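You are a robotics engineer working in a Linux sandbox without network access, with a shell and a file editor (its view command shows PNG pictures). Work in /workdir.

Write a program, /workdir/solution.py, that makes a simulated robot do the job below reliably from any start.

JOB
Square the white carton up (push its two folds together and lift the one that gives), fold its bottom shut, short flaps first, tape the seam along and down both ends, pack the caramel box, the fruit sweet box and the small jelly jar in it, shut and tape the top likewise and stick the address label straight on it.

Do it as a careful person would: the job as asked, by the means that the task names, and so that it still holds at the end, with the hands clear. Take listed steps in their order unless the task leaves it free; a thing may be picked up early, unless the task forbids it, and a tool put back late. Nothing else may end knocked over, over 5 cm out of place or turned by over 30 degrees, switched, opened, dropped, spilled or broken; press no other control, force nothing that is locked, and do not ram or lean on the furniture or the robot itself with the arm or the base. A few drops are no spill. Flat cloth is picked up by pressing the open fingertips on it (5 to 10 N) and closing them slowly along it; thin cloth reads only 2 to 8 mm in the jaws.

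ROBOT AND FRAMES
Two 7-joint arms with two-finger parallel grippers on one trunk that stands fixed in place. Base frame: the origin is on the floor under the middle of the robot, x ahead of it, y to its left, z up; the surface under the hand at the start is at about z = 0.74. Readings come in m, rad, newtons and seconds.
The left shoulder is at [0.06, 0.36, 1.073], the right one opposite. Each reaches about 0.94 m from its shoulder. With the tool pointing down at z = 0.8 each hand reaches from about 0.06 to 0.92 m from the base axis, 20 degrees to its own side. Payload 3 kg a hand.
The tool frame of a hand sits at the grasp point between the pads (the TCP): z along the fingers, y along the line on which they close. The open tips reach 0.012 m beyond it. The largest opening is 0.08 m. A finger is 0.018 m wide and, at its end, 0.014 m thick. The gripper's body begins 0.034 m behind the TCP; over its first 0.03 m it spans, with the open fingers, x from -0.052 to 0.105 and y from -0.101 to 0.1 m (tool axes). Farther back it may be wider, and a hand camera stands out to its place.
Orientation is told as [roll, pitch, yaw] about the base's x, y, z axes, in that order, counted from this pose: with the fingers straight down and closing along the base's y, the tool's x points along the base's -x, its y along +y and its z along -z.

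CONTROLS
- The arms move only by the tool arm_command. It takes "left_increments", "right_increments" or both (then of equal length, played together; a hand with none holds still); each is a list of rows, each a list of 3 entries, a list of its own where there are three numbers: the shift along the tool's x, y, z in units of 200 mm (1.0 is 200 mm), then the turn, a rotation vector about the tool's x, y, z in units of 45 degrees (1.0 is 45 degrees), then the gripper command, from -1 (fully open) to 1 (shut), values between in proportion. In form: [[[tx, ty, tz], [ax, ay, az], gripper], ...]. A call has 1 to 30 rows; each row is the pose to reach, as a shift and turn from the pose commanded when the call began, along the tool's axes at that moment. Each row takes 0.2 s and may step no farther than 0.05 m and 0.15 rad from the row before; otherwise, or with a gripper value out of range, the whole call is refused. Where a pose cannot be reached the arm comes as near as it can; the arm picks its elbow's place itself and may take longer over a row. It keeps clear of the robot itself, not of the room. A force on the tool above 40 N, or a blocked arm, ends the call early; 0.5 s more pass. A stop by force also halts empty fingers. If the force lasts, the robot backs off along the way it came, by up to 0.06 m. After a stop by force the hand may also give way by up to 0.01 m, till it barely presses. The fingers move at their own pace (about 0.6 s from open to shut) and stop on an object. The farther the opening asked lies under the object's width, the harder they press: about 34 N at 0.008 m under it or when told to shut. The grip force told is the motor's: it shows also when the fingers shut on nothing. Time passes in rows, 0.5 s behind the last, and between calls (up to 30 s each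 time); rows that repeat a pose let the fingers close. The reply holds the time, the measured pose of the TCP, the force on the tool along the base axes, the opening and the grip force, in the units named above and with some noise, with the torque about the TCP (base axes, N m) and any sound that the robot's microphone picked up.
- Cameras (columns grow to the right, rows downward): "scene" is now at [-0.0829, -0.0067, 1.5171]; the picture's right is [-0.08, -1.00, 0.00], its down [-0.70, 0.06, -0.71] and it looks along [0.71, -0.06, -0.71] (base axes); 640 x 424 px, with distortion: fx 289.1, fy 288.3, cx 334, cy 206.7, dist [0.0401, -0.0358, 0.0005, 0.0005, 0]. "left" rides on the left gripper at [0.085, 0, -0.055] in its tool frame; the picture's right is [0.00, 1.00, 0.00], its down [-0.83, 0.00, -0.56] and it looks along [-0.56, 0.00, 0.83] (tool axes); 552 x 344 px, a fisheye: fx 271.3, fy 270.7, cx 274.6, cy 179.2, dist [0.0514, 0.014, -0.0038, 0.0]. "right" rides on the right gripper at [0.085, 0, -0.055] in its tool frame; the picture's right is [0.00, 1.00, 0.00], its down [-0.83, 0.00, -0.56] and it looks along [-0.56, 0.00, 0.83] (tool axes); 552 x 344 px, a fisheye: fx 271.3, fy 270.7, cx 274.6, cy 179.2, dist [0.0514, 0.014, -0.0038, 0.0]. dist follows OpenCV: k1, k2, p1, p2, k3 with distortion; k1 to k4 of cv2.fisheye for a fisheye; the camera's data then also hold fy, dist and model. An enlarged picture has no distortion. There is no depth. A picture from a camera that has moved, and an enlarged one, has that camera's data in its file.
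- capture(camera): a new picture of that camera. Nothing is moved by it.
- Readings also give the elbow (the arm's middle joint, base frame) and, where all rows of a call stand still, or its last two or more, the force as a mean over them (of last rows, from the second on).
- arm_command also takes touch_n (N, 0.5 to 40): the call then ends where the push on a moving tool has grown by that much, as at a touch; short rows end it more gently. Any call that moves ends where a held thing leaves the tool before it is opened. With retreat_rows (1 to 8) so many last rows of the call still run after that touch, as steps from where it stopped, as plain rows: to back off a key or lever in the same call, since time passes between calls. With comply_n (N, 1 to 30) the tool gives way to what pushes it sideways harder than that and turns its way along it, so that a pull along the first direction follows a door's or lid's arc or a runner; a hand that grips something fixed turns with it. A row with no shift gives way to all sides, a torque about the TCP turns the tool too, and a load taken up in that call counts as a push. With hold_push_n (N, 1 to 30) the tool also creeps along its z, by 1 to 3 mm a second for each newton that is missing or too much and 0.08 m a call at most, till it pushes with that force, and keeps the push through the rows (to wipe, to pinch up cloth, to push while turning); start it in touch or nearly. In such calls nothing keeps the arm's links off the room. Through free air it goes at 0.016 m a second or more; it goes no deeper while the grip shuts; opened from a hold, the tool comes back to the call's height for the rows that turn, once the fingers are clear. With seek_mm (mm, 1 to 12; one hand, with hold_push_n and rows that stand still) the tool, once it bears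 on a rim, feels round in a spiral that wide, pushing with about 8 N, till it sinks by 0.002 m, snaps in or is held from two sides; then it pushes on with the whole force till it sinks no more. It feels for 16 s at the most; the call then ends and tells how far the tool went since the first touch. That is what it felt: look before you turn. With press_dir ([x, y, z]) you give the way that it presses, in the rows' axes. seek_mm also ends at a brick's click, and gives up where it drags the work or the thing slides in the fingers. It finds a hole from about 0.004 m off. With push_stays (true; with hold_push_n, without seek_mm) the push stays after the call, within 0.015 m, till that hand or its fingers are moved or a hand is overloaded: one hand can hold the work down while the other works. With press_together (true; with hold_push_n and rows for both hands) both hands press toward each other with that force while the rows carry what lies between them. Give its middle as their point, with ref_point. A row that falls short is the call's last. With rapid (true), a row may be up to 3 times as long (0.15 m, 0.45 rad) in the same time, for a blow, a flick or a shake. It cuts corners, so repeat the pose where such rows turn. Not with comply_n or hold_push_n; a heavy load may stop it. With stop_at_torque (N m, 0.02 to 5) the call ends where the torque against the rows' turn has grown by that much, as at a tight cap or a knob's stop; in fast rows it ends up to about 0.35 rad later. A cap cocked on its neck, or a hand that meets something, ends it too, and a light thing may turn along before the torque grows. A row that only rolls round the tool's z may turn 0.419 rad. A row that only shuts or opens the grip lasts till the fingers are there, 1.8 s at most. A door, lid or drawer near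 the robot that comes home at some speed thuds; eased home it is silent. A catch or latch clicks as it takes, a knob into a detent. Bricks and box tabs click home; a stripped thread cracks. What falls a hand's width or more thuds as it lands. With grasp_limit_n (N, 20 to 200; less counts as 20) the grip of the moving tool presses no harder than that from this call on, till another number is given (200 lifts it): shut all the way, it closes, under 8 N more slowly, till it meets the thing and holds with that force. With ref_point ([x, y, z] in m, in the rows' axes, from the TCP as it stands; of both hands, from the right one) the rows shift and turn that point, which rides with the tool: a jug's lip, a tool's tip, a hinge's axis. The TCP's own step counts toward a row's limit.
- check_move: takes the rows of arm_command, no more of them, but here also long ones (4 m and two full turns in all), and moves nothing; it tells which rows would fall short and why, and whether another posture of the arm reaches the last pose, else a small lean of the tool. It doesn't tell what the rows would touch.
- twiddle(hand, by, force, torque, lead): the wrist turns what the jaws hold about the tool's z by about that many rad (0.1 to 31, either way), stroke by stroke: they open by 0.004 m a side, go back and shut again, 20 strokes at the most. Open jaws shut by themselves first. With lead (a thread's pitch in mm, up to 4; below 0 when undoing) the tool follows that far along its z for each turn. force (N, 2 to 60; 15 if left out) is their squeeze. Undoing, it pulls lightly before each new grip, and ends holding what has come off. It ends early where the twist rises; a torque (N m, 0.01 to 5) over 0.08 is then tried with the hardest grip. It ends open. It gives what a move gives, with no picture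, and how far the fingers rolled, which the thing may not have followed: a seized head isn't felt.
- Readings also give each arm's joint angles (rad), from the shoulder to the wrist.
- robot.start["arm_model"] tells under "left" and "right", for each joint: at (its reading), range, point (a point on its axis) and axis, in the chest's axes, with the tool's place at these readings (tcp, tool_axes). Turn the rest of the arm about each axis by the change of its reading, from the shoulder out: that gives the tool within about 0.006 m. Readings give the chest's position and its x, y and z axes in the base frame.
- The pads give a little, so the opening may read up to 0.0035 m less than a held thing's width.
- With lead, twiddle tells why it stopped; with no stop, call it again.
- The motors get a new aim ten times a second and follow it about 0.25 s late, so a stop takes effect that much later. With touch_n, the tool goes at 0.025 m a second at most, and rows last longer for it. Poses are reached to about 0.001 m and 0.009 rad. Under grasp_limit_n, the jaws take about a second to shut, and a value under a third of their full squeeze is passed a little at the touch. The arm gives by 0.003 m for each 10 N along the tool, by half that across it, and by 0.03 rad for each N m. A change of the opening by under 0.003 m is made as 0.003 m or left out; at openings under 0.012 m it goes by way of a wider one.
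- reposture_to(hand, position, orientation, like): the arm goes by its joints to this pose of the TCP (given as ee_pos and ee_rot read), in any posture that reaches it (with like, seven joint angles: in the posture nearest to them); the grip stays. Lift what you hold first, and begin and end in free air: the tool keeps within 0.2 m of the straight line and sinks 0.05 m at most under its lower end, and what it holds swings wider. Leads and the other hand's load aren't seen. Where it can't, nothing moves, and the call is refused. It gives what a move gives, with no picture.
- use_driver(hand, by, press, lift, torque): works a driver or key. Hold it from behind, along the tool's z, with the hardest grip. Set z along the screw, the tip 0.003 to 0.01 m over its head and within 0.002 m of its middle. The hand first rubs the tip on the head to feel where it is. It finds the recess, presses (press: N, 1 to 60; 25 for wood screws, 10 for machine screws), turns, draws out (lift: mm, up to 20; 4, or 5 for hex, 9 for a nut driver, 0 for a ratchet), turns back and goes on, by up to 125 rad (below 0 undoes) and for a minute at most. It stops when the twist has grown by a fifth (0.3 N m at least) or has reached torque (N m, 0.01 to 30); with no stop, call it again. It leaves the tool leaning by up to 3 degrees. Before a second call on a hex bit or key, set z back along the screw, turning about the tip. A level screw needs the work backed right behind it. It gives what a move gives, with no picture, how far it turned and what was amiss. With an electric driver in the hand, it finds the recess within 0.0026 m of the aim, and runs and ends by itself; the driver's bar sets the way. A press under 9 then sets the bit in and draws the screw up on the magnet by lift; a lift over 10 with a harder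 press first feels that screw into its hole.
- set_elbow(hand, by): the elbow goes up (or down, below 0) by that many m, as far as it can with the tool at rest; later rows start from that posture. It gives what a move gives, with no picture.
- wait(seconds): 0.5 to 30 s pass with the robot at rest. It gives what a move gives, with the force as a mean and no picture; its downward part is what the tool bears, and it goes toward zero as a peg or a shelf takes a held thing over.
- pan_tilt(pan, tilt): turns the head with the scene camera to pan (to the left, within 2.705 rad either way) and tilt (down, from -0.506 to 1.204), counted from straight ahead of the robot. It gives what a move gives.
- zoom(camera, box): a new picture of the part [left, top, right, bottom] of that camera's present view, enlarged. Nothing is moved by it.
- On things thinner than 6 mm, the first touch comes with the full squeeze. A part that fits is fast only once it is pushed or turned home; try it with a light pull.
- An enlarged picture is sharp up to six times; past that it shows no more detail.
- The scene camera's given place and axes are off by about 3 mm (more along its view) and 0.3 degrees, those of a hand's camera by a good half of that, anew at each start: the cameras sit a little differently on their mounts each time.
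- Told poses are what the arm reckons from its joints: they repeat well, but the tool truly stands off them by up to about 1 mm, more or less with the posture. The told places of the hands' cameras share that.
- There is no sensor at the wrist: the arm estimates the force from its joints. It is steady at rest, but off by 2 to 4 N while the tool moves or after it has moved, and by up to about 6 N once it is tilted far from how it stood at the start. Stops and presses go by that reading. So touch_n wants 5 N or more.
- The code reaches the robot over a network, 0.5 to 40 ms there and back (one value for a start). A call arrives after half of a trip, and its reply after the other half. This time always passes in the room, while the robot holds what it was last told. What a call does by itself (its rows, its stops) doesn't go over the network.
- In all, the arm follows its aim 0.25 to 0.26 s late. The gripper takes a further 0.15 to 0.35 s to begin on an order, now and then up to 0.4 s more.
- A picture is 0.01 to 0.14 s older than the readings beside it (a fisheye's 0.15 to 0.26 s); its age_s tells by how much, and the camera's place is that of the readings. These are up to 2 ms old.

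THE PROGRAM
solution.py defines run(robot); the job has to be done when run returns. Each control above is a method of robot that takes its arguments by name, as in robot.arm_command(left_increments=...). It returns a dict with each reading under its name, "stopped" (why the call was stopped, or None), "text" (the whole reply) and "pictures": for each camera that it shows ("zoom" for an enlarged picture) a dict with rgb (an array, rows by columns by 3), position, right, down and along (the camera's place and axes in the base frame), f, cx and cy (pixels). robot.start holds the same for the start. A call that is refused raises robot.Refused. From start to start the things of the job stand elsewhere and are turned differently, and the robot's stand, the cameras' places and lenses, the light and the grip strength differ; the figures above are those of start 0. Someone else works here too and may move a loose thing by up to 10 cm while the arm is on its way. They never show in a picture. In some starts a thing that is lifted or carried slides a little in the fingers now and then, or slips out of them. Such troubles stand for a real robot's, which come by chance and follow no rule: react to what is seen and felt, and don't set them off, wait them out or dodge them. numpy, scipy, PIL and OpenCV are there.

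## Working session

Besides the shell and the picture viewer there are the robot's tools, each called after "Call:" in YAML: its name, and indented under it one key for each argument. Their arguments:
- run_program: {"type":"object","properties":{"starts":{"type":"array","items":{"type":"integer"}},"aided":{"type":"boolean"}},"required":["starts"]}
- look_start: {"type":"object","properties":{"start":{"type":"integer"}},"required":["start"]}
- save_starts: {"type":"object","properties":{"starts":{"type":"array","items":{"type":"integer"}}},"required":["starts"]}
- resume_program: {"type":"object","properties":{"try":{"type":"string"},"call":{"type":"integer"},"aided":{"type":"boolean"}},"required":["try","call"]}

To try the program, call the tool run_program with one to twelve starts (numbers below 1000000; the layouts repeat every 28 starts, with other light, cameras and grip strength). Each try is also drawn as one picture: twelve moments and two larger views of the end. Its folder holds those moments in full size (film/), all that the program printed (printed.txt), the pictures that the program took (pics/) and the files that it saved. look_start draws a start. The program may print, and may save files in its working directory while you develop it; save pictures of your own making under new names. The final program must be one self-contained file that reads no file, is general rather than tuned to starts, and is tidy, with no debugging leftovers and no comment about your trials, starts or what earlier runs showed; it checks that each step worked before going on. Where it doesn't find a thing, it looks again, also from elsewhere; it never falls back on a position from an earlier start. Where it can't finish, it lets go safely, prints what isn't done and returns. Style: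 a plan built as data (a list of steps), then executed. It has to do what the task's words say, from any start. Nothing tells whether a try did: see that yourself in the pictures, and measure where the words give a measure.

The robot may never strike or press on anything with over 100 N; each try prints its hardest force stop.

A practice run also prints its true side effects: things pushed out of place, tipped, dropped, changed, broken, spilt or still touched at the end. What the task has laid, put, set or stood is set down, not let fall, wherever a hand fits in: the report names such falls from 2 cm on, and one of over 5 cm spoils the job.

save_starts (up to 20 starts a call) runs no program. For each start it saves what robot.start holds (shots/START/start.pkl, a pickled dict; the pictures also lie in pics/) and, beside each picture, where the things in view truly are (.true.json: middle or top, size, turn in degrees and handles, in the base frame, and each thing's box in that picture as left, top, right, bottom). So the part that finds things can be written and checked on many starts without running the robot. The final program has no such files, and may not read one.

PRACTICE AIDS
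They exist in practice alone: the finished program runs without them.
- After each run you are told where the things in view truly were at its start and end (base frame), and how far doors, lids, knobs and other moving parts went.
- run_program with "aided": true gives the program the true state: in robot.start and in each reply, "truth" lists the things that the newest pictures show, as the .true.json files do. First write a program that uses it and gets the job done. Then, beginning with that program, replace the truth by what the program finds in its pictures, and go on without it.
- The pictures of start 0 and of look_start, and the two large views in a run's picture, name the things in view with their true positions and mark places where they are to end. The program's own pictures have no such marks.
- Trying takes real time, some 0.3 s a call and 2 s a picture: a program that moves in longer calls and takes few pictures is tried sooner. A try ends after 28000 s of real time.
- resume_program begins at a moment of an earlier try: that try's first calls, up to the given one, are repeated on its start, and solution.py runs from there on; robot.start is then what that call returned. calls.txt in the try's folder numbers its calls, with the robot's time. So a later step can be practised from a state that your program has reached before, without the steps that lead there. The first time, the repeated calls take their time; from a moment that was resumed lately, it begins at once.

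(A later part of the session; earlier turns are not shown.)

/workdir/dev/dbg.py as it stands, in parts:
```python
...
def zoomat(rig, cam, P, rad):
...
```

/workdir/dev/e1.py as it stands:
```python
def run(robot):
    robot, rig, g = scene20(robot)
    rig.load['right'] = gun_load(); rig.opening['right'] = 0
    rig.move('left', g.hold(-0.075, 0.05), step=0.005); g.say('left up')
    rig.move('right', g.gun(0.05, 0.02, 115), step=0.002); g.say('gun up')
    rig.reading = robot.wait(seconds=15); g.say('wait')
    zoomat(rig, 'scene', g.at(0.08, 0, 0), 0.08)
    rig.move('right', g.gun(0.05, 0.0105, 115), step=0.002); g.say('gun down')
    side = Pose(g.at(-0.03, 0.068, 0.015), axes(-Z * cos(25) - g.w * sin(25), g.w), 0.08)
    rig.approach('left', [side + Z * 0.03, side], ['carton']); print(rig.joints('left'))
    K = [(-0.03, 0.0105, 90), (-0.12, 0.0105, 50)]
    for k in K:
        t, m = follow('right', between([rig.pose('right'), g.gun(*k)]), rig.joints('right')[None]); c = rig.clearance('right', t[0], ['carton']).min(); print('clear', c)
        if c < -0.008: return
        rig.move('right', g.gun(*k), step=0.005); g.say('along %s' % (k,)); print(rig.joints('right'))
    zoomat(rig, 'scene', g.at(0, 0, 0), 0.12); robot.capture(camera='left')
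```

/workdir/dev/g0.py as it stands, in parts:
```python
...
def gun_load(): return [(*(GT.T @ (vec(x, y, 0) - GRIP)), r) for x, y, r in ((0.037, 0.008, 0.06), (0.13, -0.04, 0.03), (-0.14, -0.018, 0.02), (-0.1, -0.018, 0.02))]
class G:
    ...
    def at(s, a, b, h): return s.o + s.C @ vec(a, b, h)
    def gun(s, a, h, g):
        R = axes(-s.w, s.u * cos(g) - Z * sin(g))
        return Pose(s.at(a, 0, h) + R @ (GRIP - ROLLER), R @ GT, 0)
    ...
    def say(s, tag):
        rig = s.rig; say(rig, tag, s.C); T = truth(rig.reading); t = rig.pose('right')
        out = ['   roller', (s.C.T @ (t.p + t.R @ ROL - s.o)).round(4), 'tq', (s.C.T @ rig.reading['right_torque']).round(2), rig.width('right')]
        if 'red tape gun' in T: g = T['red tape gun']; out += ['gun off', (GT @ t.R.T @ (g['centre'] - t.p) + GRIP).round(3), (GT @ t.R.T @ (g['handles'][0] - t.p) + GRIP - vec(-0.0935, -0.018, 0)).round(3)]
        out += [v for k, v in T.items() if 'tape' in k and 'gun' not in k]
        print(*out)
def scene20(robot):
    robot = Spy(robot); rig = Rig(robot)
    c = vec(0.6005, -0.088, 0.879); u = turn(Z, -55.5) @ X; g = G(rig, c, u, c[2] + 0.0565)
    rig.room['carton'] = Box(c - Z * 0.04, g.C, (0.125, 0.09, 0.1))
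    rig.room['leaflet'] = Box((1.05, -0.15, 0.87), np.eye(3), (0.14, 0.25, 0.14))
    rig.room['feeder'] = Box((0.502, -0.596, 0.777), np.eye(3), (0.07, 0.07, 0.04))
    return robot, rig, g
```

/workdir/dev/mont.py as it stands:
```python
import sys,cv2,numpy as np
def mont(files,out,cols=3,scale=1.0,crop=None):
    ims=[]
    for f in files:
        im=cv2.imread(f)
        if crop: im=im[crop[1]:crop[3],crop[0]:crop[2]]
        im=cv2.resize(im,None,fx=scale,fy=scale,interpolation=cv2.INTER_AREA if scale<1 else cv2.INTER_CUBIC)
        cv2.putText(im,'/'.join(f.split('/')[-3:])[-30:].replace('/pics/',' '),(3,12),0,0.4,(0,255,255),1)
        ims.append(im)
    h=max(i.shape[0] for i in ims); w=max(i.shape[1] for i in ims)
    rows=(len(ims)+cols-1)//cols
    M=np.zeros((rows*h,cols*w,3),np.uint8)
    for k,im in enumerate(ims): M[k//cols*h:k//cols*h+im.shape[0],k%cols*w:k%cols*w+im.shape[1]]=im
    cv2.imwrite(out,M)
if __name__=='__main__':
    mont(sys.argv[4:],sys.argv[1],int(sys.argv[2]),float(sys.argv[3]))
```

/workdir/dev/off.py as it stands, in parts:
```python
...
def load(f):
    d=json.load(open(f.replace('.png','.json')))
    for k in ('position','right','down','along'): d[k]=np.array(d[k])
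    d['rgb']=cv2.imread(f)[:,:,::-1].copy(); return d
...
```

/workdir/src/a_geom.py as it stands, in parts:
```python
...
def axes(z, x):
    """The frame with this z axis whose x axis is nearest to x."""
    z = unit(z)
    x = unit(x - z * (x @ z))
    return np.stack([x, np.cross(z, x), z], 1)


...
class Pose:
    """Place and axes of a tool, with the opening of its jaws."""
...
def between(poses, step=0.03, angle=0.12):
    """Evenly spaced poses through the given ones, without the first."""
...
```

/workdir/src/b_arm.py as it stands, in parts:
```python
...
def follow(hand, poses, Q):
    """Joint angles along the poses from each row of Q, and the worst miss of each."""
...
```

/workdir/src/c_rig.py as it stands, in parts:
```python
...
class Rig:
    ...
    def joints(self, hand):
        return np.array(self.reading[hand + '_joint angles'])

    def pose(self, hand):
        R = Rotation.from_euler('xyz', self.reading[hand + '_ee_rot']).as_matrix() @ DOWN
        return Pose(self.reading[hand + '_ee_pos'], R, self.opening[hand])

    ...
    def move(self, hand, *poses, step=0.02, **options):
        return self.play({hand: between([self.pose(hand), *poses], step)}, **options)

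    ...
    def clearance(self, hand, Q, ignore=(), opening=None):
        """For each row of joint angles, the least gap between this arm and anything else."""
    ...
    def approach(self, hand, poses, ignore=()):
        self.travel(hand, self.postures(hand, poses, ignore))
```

```bash
cd /workdir && ls && cat src/a_geom.py src/b_arm.py
```

```text
__pycache__
dev
pics
runs
shots
solution.py
src
start0
view
import cv2
import numpy as np
from scipy import ndimage
from scipy.optimize import least_squares
from scipy.spatial.transform import Rotation

# ---------------------------------------------------------------- geometry

X, Y, Z = np.eye(3)
TABLE = 0.74
HANDS = ('left', 'right')
DOWN = np.diag([-1.0, 1.0, -1.0])


class Failed(Exception):
    """A step did not work."""


def vec(*a):
    return np.array(a, float)


def sin(deg):
    return np.sin(np.radians(deg))


def cos(deg):
    return np.cos(np.radians(deg))


def norm(v):
    return np.linalg.norm(v, axis=-1)


def unit(v):
    return v / norm(v)[..., None]


def heading(v):
    return np.degrees(np.arctan2(v[1], v[0]))


def wrap(deg, period=360):
    return (deg + period / 2) % period - period / 2


def turn(axis, deg):
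    return Rotation.from_rotvec(axis * np.radians(deg)).as_matrix()


def axes(z, x):
    """The frame with this z axis whose x axis is nearest to x."""
    z = unit(z)
    x = unit(x - z * (x @ z))
    return np.stack([x, np.cross(z, x), z], 1)


def steps(a, b, size):
    return np.linspace(a, b, int(np.ceil(abs(b - a) / size)) + 1)


class Pose:
    """Place and axes of a tool, with the opening of its jaws."""

    def __init__(self, p, R, opening=0.0):
        self.p, self.R, self.opening = np.array(p, float), R, opening

    def __add__(self, shift):
        return Pose(self.p + shift, self.R, self.opening)

    def __sub__(self, shift):
        return Pose(self.p - shift, self.R, self.opening)

    def jaws(self, opening):
        return Pose(self.p, self.R, opening)

    def turned(self, R, about):
        return Pose(about + R @ (self.p - about), R @ self.R, self.opening)


def between(poses, step=0.03, angle=0.12):
    """Evenly spaced poses through the given ones, without the first."""
    out = []
    for a, b in zip(poses, poses[1:]):
        rv = Rotation.from_matrix(a.R.T @ b.R).as_rotvec()
        n = int(max(1, np.ceil(norm(b.p - a.p) / step), np.ceil(norm(rv) / angle)))
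        for k in np.arange(1, n + 1) / n:
            out.append(Pose(a.p + (b.p - a.p) * k, a.R @ Rotation.from_rotvec(rv * k).as_matrix(), b.opening))
    return out


class Box:
    """A block in the room: middle, axes and half sizes."""

    def __init__(self, c, R, half):
        self.c, self.R, self.half = np.array(c, float), R, np.array(half, float)

    def at(self, *local):
        return self.c + self.R @ vec(*local)

    def distance(self, points):
        d = np.abs((points - self.c) @ self.R) - self.half
        return norm(np.maximum(d, 0)) + np.minimum(d.max(-1), 0)


# ---------------------------------------------------------------- arm model
# The links are those of the right arm; the left arm is its mirror image.

LINKS = [(0, 0, 0), (0, 0, -1), (0, 0.316, 1), (0.0825, 0, 1), (-0.0825, 0.384, -1), (0, 0, 1), (0.088, 0, 1)]
Q_LOW = vec(-2.862, -1.728, -2.862, 0.47, -2.862, -0.576, -3.648)
Q_HIGH = vec(2.862, 1.728, 2.862, 3.037, 2.862, 3.124, 2.077)
Q_SIGN = vec(1, 1, 1, -1, 1, -1, 1)
Q_ZERO = vec(0, 0, 0, 0, 0, np.pi, 0)
Q_EASY = vec(0.2, 0.3, 0.1, 1.9, 0.0, 1.1, -0.3)
SHOULDER = vec(0.06, -0.36, 1.0732)
FLIP = {'left': vec(1, -1, 1), 'right': vec(1, 1, 1)}

# Balls that cover the arm: link, middle in its frame, radius.
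ARM_BALLS = [(0, 0, 0, -0.25, 0.1), (0, 0, 0, -0.13, 0.075), (0, 0, -0.06, 0, 0.065), (0, 0, 0.06, 0, 0.065),
             (2, 0, 0, -0.2, 0.065), (2, 0, 0, -0.1, 0.06), (2, 0.08, 0.06, 0, 0.06), (3, 0, 0, 0.06, 0.06),
             (3, 0, 0, 0, 0.06), (3, -0.08, 0.08, 0, 0.06), (4, 0, 0, -0.22, 0.06), (4, 0, 0.045, -0.17, 0.05),
             (4, 0, 0.08, -0.11, 0.035), (4, 0, 0.09, -0.06, 0.035), (4, 0, 0.07, 0, 0.06), (5, 0, 0, 0, 0.055),
             (5, 0.088, 0.035, 0, 0.048), (5, 0.088, -0.01, 0, 0.05), (5, 0.045, 0.02, 0, 0.055),
             (6, 0, 0, 0.075, 0.046), (6, 0.04, 0.04, 0.08, 0.03)]
HAND_BALLS = np.array(
    [(x, y, z, 0.016) for y in np.linspace(-0.086, 0.086, 7)
     for x, z in ((-0.008, -0.05), (0.008, -0.05), (-0.016, -0.085), (0.016, -0.085))]
    + [(0.085, 0, -0.057, 0.021), (0.055, 0, -0.08, 0.012), (-0.04, 0, -0.055, 0.015), (-0.04, 0, -0.075, 0.015)])
FOOT = 4        # the first balls stand on the trunk
WRIST = 15      # the first ball of the wrist


def chain(Q):
    """Origins and axes of the seven links and the tool, for each row of joint angles."""
    n = len(Q)
    p, R = np.tile(SHOULDER, (n, 1)), np.tile(np.eye(3), (n, 1, 1))
    ps, Rs = [], []
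    for (a, d, s), t in zip(LINKS, (Q_ZERO + Q_SIGN * Q).T):
        x, y, z = R[..., 0], R[..., 1], R[..., 2]
        if s:
            y, z = s * z, -s * y
        c, sn = np.cos(t)[:, None], np.sin(t)[:, None]
        p, R = p + a * x + d * z, np.stack([c * x + sn * y, c * y - sn * x, z], -1)
        ps.append(p)
        Rs.append(R)
    return np.stack(ps + [p + 0.207 * R[..., 2]], 1), np.stack(Rs + [R * vec(-1, -1, 1)], 1)


def tool_pose(hand, q):
    p, R = chain(q[None])
    f = FLIP[hand]
    return Pose(p[0, 7] * f, R[0, 7] * np.outer(f, f))


def solve(hand, pose, Q, rounds=6):
    """From each row of Q, the nearest joint angles that reach the pose, and by how much they miss."""
    f = FLIP[hand]
    goal_p, goal_R = pose.p * f, pose.R * np.outer(f, f)
    for i in range(rounds + 1):
        p, R = chain(Q)
        twist = Rotation.from_matrix(goal_R @ R[:, 7].transpose(0, 2, 1)).as_rotvec()
        error = np.hstack([goal_p - p[:, 7], 0.3 * twist])
        if i == rounds or norm(error).max() < 2e-4:
            return Q, norm(error)
        z = R[:, :7, :, 2] * Q_SIGN[:, None]
        Jt = np.concatenate([np.cross(z, p[:, 7:] - p[:, :7]), 0.3 * z], 2)
        for _ in range(2):
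            dq = (Jt @ np.linalg.solve(Jt.transpose(0, 2, 1) @ Jt + 1e-4 * np.eye(6), error[..., None]))[..., 0]
            stuck = ((Q <= Q_LOW) & (dq < 0)) | ((Q >= Q_HIGH) & (dq > 0))
            if not stuck.any():
                break
            Jt = Jt * ~stuck[..., None]
        Q = np.clip(Q + dq / np.maximum(1, np.abs(dq).max(1, keepdims=True) / 0.5), Q_LOW, Q_HIGH)


def follow(hand, poses, Q):
    """Joint angles along the poses from each row of Q, and the worst miss of each."""
    track, worst = [], np.zeros(len(Q))
    for pose in poses:
        Q, miss = solve(hand, pose, Q, 4)
        track.append(Q)
        worst = np.maximum(worst, miss)
    return np.stack(track, 1), worst


def body(hand, Q, extra=()):
    """Middles and radii of the balls that cover arm and hand, and of more that ride on the tool."""
    p, R = chain(Q)
    on_tool = np.vstack([HAND_BALLS, *extra])
    balls = np.vstack([ARM_BALLS, np.insert(on_tool, 0, 7, axis=1)])
    link = balls[:, 0].astype(int)
    return (p[:, link] + np.einsum('nkij,kj->nki', R[:, link], balls[:, 1:4])) * FLIP[hand], balls[:, 4]


def finger_balls(opening):
    return [(0, s * (opening / 2 + y), z, r) for s in (-1, 1) for y, z, r in ((0.007, 0.002, 0.011), (0.013, -0.02, 0.014))]
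```

```bash
cd /workdir && cat src/c_rig.py && cat dev/dbg.py dev/g0.py dev/mk.sh && ls dev runs
```

```text
# ---------------------------------------------------------------- moving the robot

def other(hand):
    return HANDS[hand == 'left']


class Rig:
    """The robot, with what is known of the room round it."""

    def __init__(self, robot):
        self.robot = robot
        self.reading = robot.wait(seconds=0.5)
        self.opening = {h: self.width(h) for h in HANDS}
        self.load = {h: [] for h in HANDS}
        self.room = {'table': Box((1.0, 0, TABLE - 0.2), np.eye(3), (0.62, 1.5, 0.2)),
                     'trunk': Box((-0.15, 0, 1.0), np.eye(3), (0.15, 0.13, 0.62))}
        self.random = np.random.default_rng(0)

    def joints(self, hand):
        return np.array(self.reading[hand + '_joint angles'])

    def pose(self, hand):
        R = Rotation.from_euler('xyz', self.reading[hand + '_ee_rot']).as_matrix() @ DOWN
        return Pose(self.reading[hand + '_ee_pos'], R, self.opening[hand])

    def force(self, hand):
        return np.array(self.reading[hand + '_ft_force'])

    def width(self, hand):
        return self.reading[hand + '_grip_width']

    def play(self, paths, **options):
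        """Runs the rows of one hand or both; tells whether they were stopped early."""
        count = max(map(len, paths.values()))
        for first in range(0, count, 30):
            rows = {}
            for hand, path in paths.items():
                now = self.pose(hand)
                part = [path[min(i, len(path) - 1)] for i in range(first, min(count, first + 30))]
                rows[hand + '_increments'] = [
                    [(now.R.T @ (to.p - now.p) / 0.2).tolist(),
                     (Rotation.from_matrix(now.R.T @ to.R).as_rotvec(degrees=True) / 45).tolist(),
                     float(np.clip(1 - to.opening / 0.04, -1, 1))] for to in part]
                self.opening[hand] = part[-1].opening
            self.reading = self.robot.arm_command(**rows, **options)
            if self.reading['stopped']:
                return True
        return False

    def move(self, hand, *poses, step=0.02, **options):
        return self.play({hand: between([self.pose(hand), *poses], step)}, **options)

    def move_both(self, goals, step=0.02, **options):
        return self.play({h: between([self.pose(h), goals[h]], step) for h in goals}, **options)

    def jaws(self, hand, opening, **options):
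        self.play({hand: [self.pose(hand).jaws(opening)]}, **options)

    def balls(self, hand, Q, opening=None):
        fingers = finger_balls(self.opening[hand] if opening is None else opening)
        return body(hand, Q, fingers + self.load[hand])

    def clearance(self, hand, Q, ignore=(), opening=None):
        """For each row of joint angles, the least gap between this arm and anything else."""
        middles, radii = self.balls(hand, Q, opening)
        gaps = [(box.distance(middles[:, FOOT:]) - radii[FOOT:]).min(1)
                for name, box in self.room.items() if name.split()[0] not in ignore]
        near = norm(middles[:, WRIST:, None] - middles[:, None, :FOOT + 1])
        gaps.append((near - radii[WRIST:, None] - radii[:FOOT + 1]).min((1, 2)) - 0.02)
        if 'arm' not in ignore:
            theirs, sizes = self.balls(other(hand), self.joints(other(hand))[None])
            gaps.append((norm(middles[:, :, None] - theirs) - radii[:, None] - sizes).min((1, 2)) - 0.01)
        return np.min(gaps, 0)

    def postures(self, hand, poses, ignore=()):
        """Joint tracks on which the arm can follow these poses, best first, each with its cost."""
        seeds = np.vstack([self.joints(hand), np.clip(self.random.normal(Q_EASY, 0.9, (90, 7)), Q_LOW, Q_HIGH)])
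        Q, miss = solve(hand, poses[0], seeds, 25)
        if miss.min() > 5e-4:
            return []
        tracks, miss = follow(hand, poses[:1] + between(poses, 0.04, 0.15), Q[miss <= 5e-4])
        found = []
        for track in tracks[miss < 1e-3]:
            slack = np.minimum(track - Q_LOW, Q_HIGH - track).min()
            gap = self.clearance(hand, track, ignore, poses[0].opening).min()
            middles, radii = body(hand, track)
            links = min((box.distance(middles[:, FOOT:WRIST]) - radii[FOOT:WRIST]).min() for box in self.room.values())
            if gap > 0 and links > 0.015:
                cost = (0.1 * norm(track - Q_EASY).mean() + 0.05 * norm(track[0] - self.joints(hand))
                        + 0.05 * norm(np.diff(track, axis=0)).sum() + 3 * max(0, 0.3 - slack) + 10 * max(0, 0.07 - links))
                found.append((cost, track))
        return sorted(found, key=lambda f: f[0])

    def route(self, hand, goal):
        """Joint angles by way of which the arm gets to the goal through free air."""
        start = self.joints(hand)
        ends = self.clearance(hand, np.array([start, goal])) - 0.002

        def free(a, b):
            Q = np.linspace(a, b, int(np.abs(b - a).max() / 0.04) + 2)
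            need = np.minimum(ends[0] + 0.04 * norm(Q - start), ends[1] + 0.04 * norm(Q - goal))
            return (self.clearance(hand, Q) > np.minimum(0.03, need)).all()

        if free(start, goal):
            return [goal]
        trees = [[[start]], [[goal]]]
        for i in range(600):
            share = self.random.uniform(-0.2, 1.2)
            via = np.clip(self.random.normal(start + share * (goal - start), min(0.8, 0.15 + i / 200)), Q_LOW + 0.05, Q_HIGH - 0.05)
            if self.clearance(hand, via[None])[0] < 0.03:
                continue
            joined = []
            for tree in trees:
                nearest = sorted(tree[1:], key=lambda branch: norm(branch[-1] - via))[:2]
                branch = next((b for b in tree[:1] + nearest if free(b[-1], via)), None)
                if branch:
                    tree.append(branch + [via])
                    joined.append(branch)
            if len(joined) == 2:
                return joined[0][1:] + [via] + joined[1][::-1]
        return None

    def swing(self, hand, goal):
        start = self.joints(hand)
        for q in np.linspace(start, goal, int(np.abs(goal - start)[:6].max() / 0.7) + 2)[1:]:
            to = tool_pose(hand, q)
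            self.reading = self.robot.reposture_to(
                hand=hand, position=to.p.tolist(), like=q.tolist(),
                orientation=Rotation.from_matrix(to.R @ DOWN).as_euler('xyz').tolist())
            if self.reading['stopped']:
                raise Failed('the %s arm met something' % hand)

    def travel(self, hand, choices):
        """Takes the arm to the beginning of the first of these joint tracks that it can get to."""
        for _, track in choices[:6]:
            way = self.route(hand, track[0])
            try:
                for q in way or []:
                    self.swing(hand, q)
            except self.robot.Refused:
                continue
            if way:
                return
        raise Failed('the %s arm finds no way there' % hand)

    def approach(self, hand, poses, ignore=()):
        self.travel(hand, self.postures(hand, poses, ignore))


# ---- dev helpers
import time as _time, os as _os
np.set_printoptions(suppress=True, linewidth=200)
def truth(rep): return {t['name']: t for t in rep.get('truth', [])}
def ang(rep):
    return ' '.join('%s=%.0f' % (''.join(w[0] for w in t['name'].split()[2:4]), t['now']) for t in sorted(rep.get('truth', []), key=lambda t: t['name'].split()[::-1]) if 'now' in t and 'flap' in t['name'] and abs(t['now']) > 1.5)
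def ctrue(rep):
    T = truth(rep); th = 90.0
    for n, f in (('left wall', 0), ('right wall', 0), ('back wall', 1)):
        if 'white carton ' + n in T: th = T['white carton ' + n]['now']; th = 180 - th if f else th
    e = vec(cos(th), 0, sin(th)); nr = vec(sin(th), 0, -cos(th))
    mid = {'front': -e * 0.085 - Z * 0.00175, 'back': e * 0.085 + Z * 0.00175, 'right': X * 0.12 + nr * 0.00175, 'left': -X * 0.12 - nr * 0.00175}
    M, P = [], []
    for n, t in T.items():
        wd = n.split()
        if n == 'white carton': M.append(mid['front']); P.append(t['centre'])
        elif wd[-1] == 'wall':
            M.append(mid[wd[2]]); P.append(t['centre'])
            M.append({'right': X * 0.12 - e * 0.085, 'back': X * 0.12 + e * 0.085, 'left': -X * 0.12 + e * 0.085}[wd[2]]); P.append(t['pivot'])
        elif wd[-1] == 'flap':
            M.append(mid[wd[2]] + Y * (0.0495 if wd[2] in ('left', 'right') else 0.053) * (1 if wd[3] == 'top' else -1)); P.append(t['pivot'])
    if len(M) < 3: return None
    M, P = np.array(M), np.array(P)
    R = Rotation.align_vectors(P - P.mean(0), M - M.mean(0))[0].as_matrix()
    return P.mean(0) - R @ M.mean(0), R, th
def say(rig, tag='', C=np.eye(3), rep=None):
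    r = rig.reading; c = ctrue(rep or r)
    print(tag, 't%.0f' % r['time'], 'FL', (C.T @ r['left_ft_force']).round(1), 'FR', (C.T @ r['right_ft_force']).round(1), ang(rep or r),
          '' if c is None else 'th=%.1f c=%s yaw=%.1f v=%s' % (c[2], c[0].round(3), heading(c[1][:, 0]), c[1][:, 1].round(2)), r.get('sound', ''))
class Spy:
    def __init__(s, r): s.r = r; s.start = r.start; s.Refused = r.Refused; s.t = 0; s.T = truth(r.start)
    def __getattr__(s, n):
        def f(**kw):
            try: rep = getattr(s.r, n)(**kw)
            except s.r.Refused as e: print('  REFUSED', n, str(e)[:200]); raise
            s.T.update(truth(rep))
            if rep.get('stopped') and 'as much as was asked' not in rep['stopped']: print('  STOP', rep['stopped'][:160])
            if n == 'reposture_to':
                d = np.abs(np.array(rep[kw['hand'] + '_joint angles']) - kw['like']).max()
                if d > 0.03: print('  reposture off by %.2f' % d, np.round(kw['like'], 2), rep[kw['hand'] + '_joint angles'])
            return rep
        return f
def zoomat(rig, cam, P, rad):
    if cam == 'scene':
        pos = vec(-0.083, 0, 1.517); pan, tilt = rig.reading['head pan, tilt']; R = turn(Z, np.degrees(pan)) @ turn(Y, np.degrees(tilt))
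        d = R.T @ (P - pos); c = vec(325 - 289 * d[1] / d[0], 210 - 289 * d[2] / d[0]); W, H = 640, 424
    else:
        t = rig.pose(cam); d = np.array([[0, 1, 0], [-0.8266, 0, -0.5628], [-0.5628, 0, 0.8266]]) @ (t.R.T @ (P - t.p) - vec(0.085, 0, -0.055))
        c = vec(275, 175) + 271 * unit(d[:2] + 1e-9) * np.arctan2(norm(d[:2]), d[2]); W, H = 552, 344
    h = 280 * rad / norm(d)
    return rig.robot.zoom(camera=cam, box=[int(round(v)) for v in (max(0, c[0] - h * 1.5), max(0, c[1] - h), min(W, c[0] + h * 1.5), min(H, c[1] + h))])
GRIP = vec(-0.041, -0.018, 0); ROLLER = vec(0.141, -0.05, 0); PHI = 25
GT = axes(vec(sin(PHI), 0, -cos(PHI)), X)
ROL = GT.T @ (ROLLER - GRIP)
def gun_load(): return [(*(GT.T @ (vec(x, y, 0) - GRIP)), r) for x, y, r in ((0.037, 0.008, 0.06), (0.13, -0.04, 0.03), (-0.14, -0.018, 0.02), (-0.1, -0.018, 0.02))]
class G:
    def __init__(s, rig, c, u, top):
        s.rig = rig; s.u = u; s.w = np.cross(Z, u); s.o = vec(c[0], c[1], top); s.C = np.stack([u, s.w, Z], 1)
    def at(s, a, b, h): return s.o + s.C @ vec(a, b, h)
    def gun(s, a, h, g):
        R = axes(-s.w, s.u * cos(g) - Z * sin(g))
        return Pose(s.at(a, 0, h) + R @ (GRIP - ROLLER), R @ GT, 0)
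    def hold(s, a, h=0, lean=20): return Pose(s.at(a, 0, 0.015 + h), axes(-Z * cos(lean) + s.u * sin(lean), -s.u), 0.08)
    def say(s, tag):
        rig = s.rig; say(rig, tag, s.C); T = truth(rig.reading); t = rig.pose('right')
        out = ['   roller', (s.C.T @ (t.p + t.R @ ROL - s.o)).round(4), 'tq', (s.C.T @ rig.reading['right_torque']).round(2), rig.width('right')]
        if 'red tape gun' in T: g = T['red tape gun']; out += ['gun off', (GT @ t.R.T @ (g['centre'] - t.p) + GRIP).round(3), (GT @ t.R.T @ (g['handles'][0] - t.p) + GRIP - vec(-0.0935, -0.018, 0)).round(3)]
        out += [v for k, v in T.items() if 'tape' in k and 'gun' not in k]
        print(*out)
def scene20(robot):
    robot = Spy(robot); rig = Rig(robot)
    c = vec(0.6005, -0.088, 0.879); u = turn(Z, -55.5) @ X; g = G(rig, c, u, c[2] + 0.0565)
    rig.room['carton'] = Box(c - Z * 0.04, g.C, (0.125, 0.09, 0.1))
    rig.room['leaflet'] = Box((1.05, -0.15, 0.87), np.eye(3), (0.14, 0.25, 0.14))
    rig.room['feeder'] = Box((0.502, -0.596, 0.777), np.eye(3), (0.07, 0.07, 0.04))
    return robot, rig, g
#!/bin/bash
cd /workdir; cat src/a_geom.py src/b_arm.py src/c_rig.py dev/dbg.py ${@:-dev/e1.py} > solution.py; python3 -m py_compile solution.py
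dev:
base.py
chk.py
dbg.py
e1.py
e_long.py
e_short.py
e_short2.py
fake.py
g0.py
kin.py
last.sh
lay.py
lay2.py
mk.sh
mont.py
off.py
summ.py

runs:
004_start0
005_start0
006_start0
007_start0
008_start20
009_start20
010_start20
011_start20
012_start20
013_start20
014_start20
015_start20
016_start20
017_start20
018_start20
019_start9
020_start20
021_start20
022_start20
023_start20
024_start20
025_start20
026_start20
027_start20
028_start20
029_start20
029_start8
030_start20
031_start20
032_start20
```

```bash
cd /workdir && cat dev/e1.py dev/fake.py && cat runs/032_start20/printed.txt && ls runs/032_start20 runs/032_start20/pics && tail -15 runs/032_start20/calls.txt | cut -c1-200; nproc; free -g
```

```text
def run(robot):
    robot, rig, g = scene20(robot)
    rig.load['right'] = gun_load(); rig.opening['right'] = 0
    rig.move('left', g.hold(-0.075, 0.05), step=0.005); g.say('left up')
    rig.move('right', g.gun(0.05, 0.02, 115), step=0.002); g.say('gun up')
    rig.reading = robot.wait(seconds=15); g.say('wait')
    zoomat(rig, 'scene', g.at(0.08, 0, 0), 0.08)
    rig.move('right', g.gun(0.05, 0.0105, 115), step=0.002); g.say('gun down')
    side = Pose(g.at(-0.03, 0.068, 0.015), axes(-Z * cos(25) - g.w * sin(25), g.w), 0.08)
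    rig.approach('left', [side + Z * 0.03, side], ['carton']); print(rig.joints('left'))
    K = [(-0.03, 0.0105, 90), (-0.12, 0.0105, 50)]
    for k in K:
        t, m = follow('right', between([rig.pose('right'), g.gun(*k)]), rig.joints('right')[None]); c = rig.clearance('right', t[0], ['carton']).min(); print('clear', c)
        if c < -0.008: return
        rig.move('right', g.gun(*k), step=0.005); g.say('along %s' % (k,)); print(rig.joints('right'))
    zoomat(rig, 'scene', g.at(0, 0, 0), 0.12); robot.capture(camera='left')
exec(''.join(open('/workdir/src/%s.py' % n).read() for n in ('a_geom', 'b_arm', 'c_rig')))
np.set_printoptions(suppress=True, linewidth=200)
class Fake:
    def wait(s, **k): return {'left_joint angles': [-0.5, -0.3, 0, 2.4, 0, 1, 0], 'right_joint angles': [-0.5, -0.3, 0, 2.4, 0, 1, 0], 'left_grip_width': 0.08, 'right_grip_width': 0.08}
def best(rig, h, path, ign=('carton', 'arm')):
    f = rig.postures(h, path, ign)
    return (np.minimum(f[0][1] - Q_LOW, Q_HIGH - f[0][1]).min(), f[0][1]) if f else (-1, None)
left up t476 FL [-1.5 -0.7  0.4] FR [ 0.  -0.9  3.1] bb=90 fb=90 lb=93 rb=93 th=89.7 c=[ 0.6   -0.088  0.879] yaw=-55.4 v=[-0.  0. -1.] 
   roller [0.0485 0.0001 0.0098] tq [-0.12  0.29 -0.15] 0.022 gun off [ 0.001 -0.001 -0.   ] [ 0.002  0.001 -0.   ]
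gun up t477 FL [-1.4 -0.8  0.4] FR [-0.4 -0.3 -3.1] bb=90 fb=90 lb=93 rb=93 th=89.7 c=[ 0.6   -0.088  0.879] yaw=-55.4 v=[-0.  0. -1.] 
   roller [0.0532 0.0015 0.0166] tq [-0.17 -0.39 -0.01] 0.022 gun off [ 0.002 -0.001 -0.   ] [ 0.001 -0.     0.   ]
wait t493 FL [-1.5 -0.7  0.3] FR [-0.4 -0.3 -3. ] bb=90 fb=90 lb=93 rb=93 th=89.7 c=[ 0.6   -0.088  0.879] yaw=-55.4 v=[-0.  0. -1.] 
   roller [0.0533 0.0014 0.0165] tq [-0.17 -0.38 -0.01] 0.022 gun off [ 0.001 -0.001  0.   ] [ 0.001 -0.    -0.   ]
gun down t494 FL [-1.4 -0.   0.7] FR [-0.4 -1.3 -1.6] bb=90 fb=90 lb=93 rb=93 th=89.7 c=[ 0.6   -0.088  0.879] yaw=-55.4 v=[-0.  0. -1.] 
   roller [ 0.0496 -0.0007  0.0113] tq [-0.42 -0.22 -0.07] 0.022 gun off [ 0.002 -0.001 -0.001] [ 0.002 -0.     0.   ]
[ 0.122  0.735  0.52   1.321  0.059  1.337 -2.002]
clear -0.005170788951430685
along (-0.03, 0.0105, 90) t508 FL [-0.1 -1.6  2.2] FR [ 0.3 -1.4  4.2] bb=90 fb=90 lb=93 rb=92 th=89.7 c=[ 0.6   -0.088  0.879] yaw=-55.4 v=[ 0.  0. -1.] 
   roller [-0.0293  0.0001  0.0109] tq [-0.08 -0.17 -0.06] 0.0222 gun off [ 0.001 -0.002 -0.001] [ 0.002  0.001 -0.   ]
[-0.134 -0.07   0.663  2.152  2.351  0.131 -2.349]
clear -0.10000399853090343
runs/032_start20:
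calls.txt
film
film.png
pics
printed.txt
solution.py

runs/032_start20/pics:
208_left.json
208_left.png
214_zoom.json
214_zoom.png
154 468.7 s arm_command
155 471.8 s arm_command
156 471.8 s zoom
157 471.8 s capture
158 472.8 s wait
159 475.5 s arm_command
160 477.2 s arm_command
161 492.7 s wait
162 492.7 s zoom
163 494.4 s arm_command
164 496.2 s reposture_to
165 498.6 s reposture_to
166 500.2 s reposture_to
167 506.8 s arm_command
168 507.7 s arm_command
2
               total        used        free      shared  buff/cache   available
Mem:               3           0           3           0           0           3
Swap:              0           0           0
```

View /workdir/start0/pics/000_scene.png

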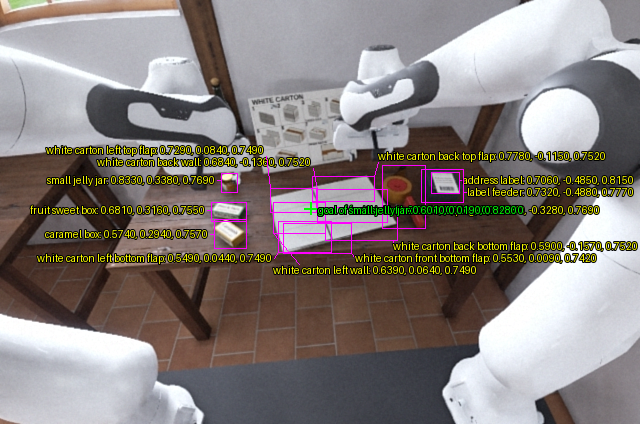

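```bash
cd /workdir && ls runs/031_start20/pics runs/032_start20/film && python3 dev/mont.py view/m.png 2 1 runs/032_start20/pics/214_zoom.png runs/032_start20/pics/208_left.png $(ls runs/032_start20/film/*.png | tail -2)
```

```text
runs/031_start20/pics:
191_zoom.json
191_zoom.png
203_zoom.json
203_zoom.png
206_zoom.json
206_zoom.png
207_left.json
207_left.png

runs/032_start20/film:
00_451s.png
01_451s.png
02_476s.png
03_476s.png
04_476s.png
05_476s.png
06_507s.png
07_507s.png
08_507s.png
09_507s.png
10_508s.png
11_508s.png
```

View /workdir/view/m.png

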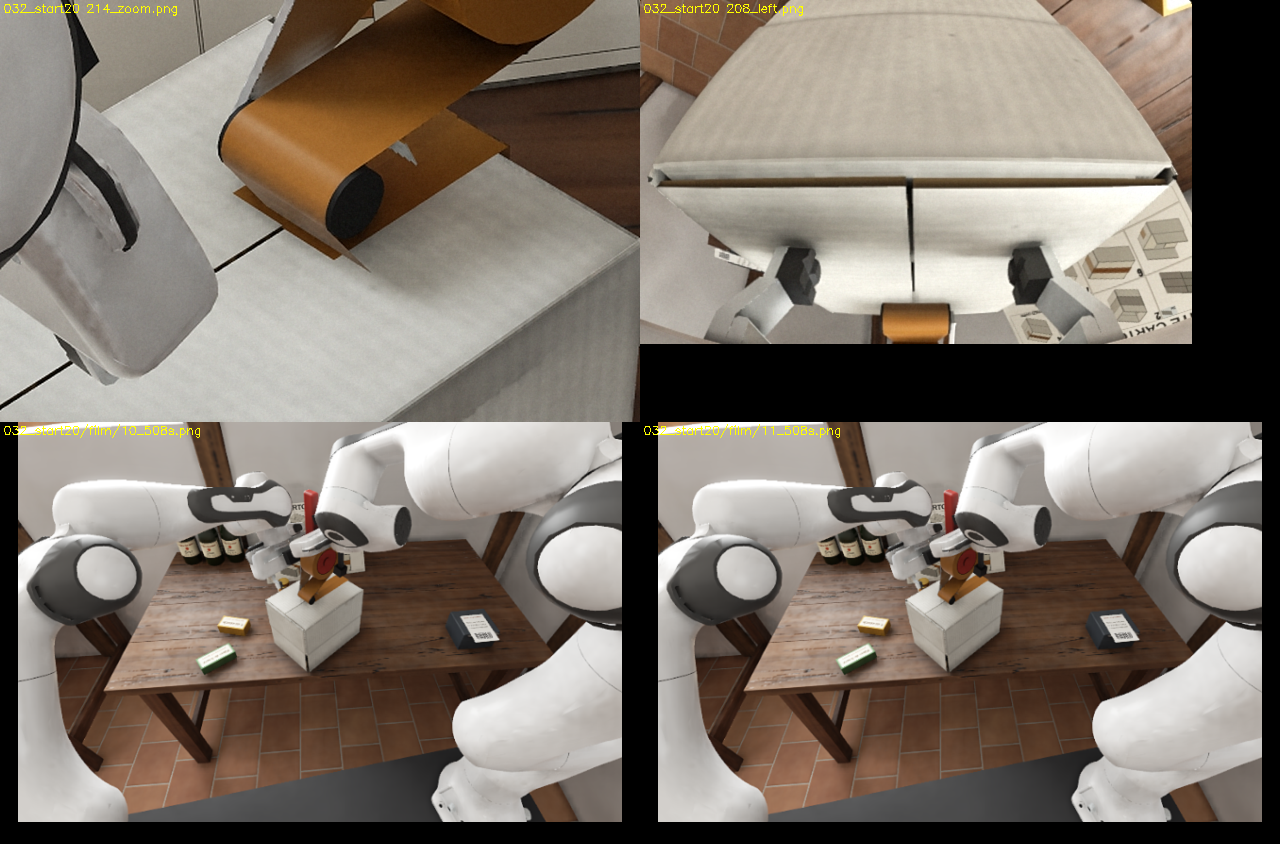

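```bash
cd /workdir && cat > dev/e1.py <<'EOF'
def run(robot):
    robot, rig, g = scene20(robot)
    rig.load['right'] = gun_load(); rig.opening['right'] = 0
    rig.move('left', rig.pose('left') + g.w * 0.08, step=0.01)
    look = Pose(g.at(-0.2, 0.25, 0.05), axes(-Z + -0.2 * g.w, g.w - 0.3 * g.u), 0.08)
    rig.approach('left', [look])
    K = [(-0.115, 0.0105, 55), (-0.125, 0.0105, 50)]
    for k in K:
        t, m = follow('right', between([rig.pose('right'), g.gun(*k)]), rig.joints('right')[None]); c = rig.clearance('right', t[0], ['carton']).min(); print('clear', c, m)
        if c < -0.008: return
        rig.move('right', g.gun(*k), step=0.005); g.say('along %s' % (k,)); print(rig.joints('right'))
    zoomat(rig, 'left', g.at(-0.125, 0, -0.02), 0.07)
    K = [(-0.133, 0.008, 45), (-0.137, 0.0, 38), (-0.137, -0.02, 30), (-0.137, -0.05, 30)]
    for k in K:
        t, m = follow('right', between([rig.pose('right'), g.gun(*k)]), rig.joints('right')[None]); c = rig.clearance('right', t[0], ['carton']).min(); print('clear', c, m)
        if c < -0.008: return
        rig.move('right', g.gun(*k), step=0.004); g.say('along %s' % (k,)); print(rig.joints('right'))
    zoomat(rig, 'left', g.at(-0.125, 0, -0.03), 0.07)
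    zoomat(rig, 'scene', g.at(-0.125, 0, -0.03), 0.1)
EOF
dev/mk.sh dev/g0.py dev/e1.py
```

```text
(no output)
```

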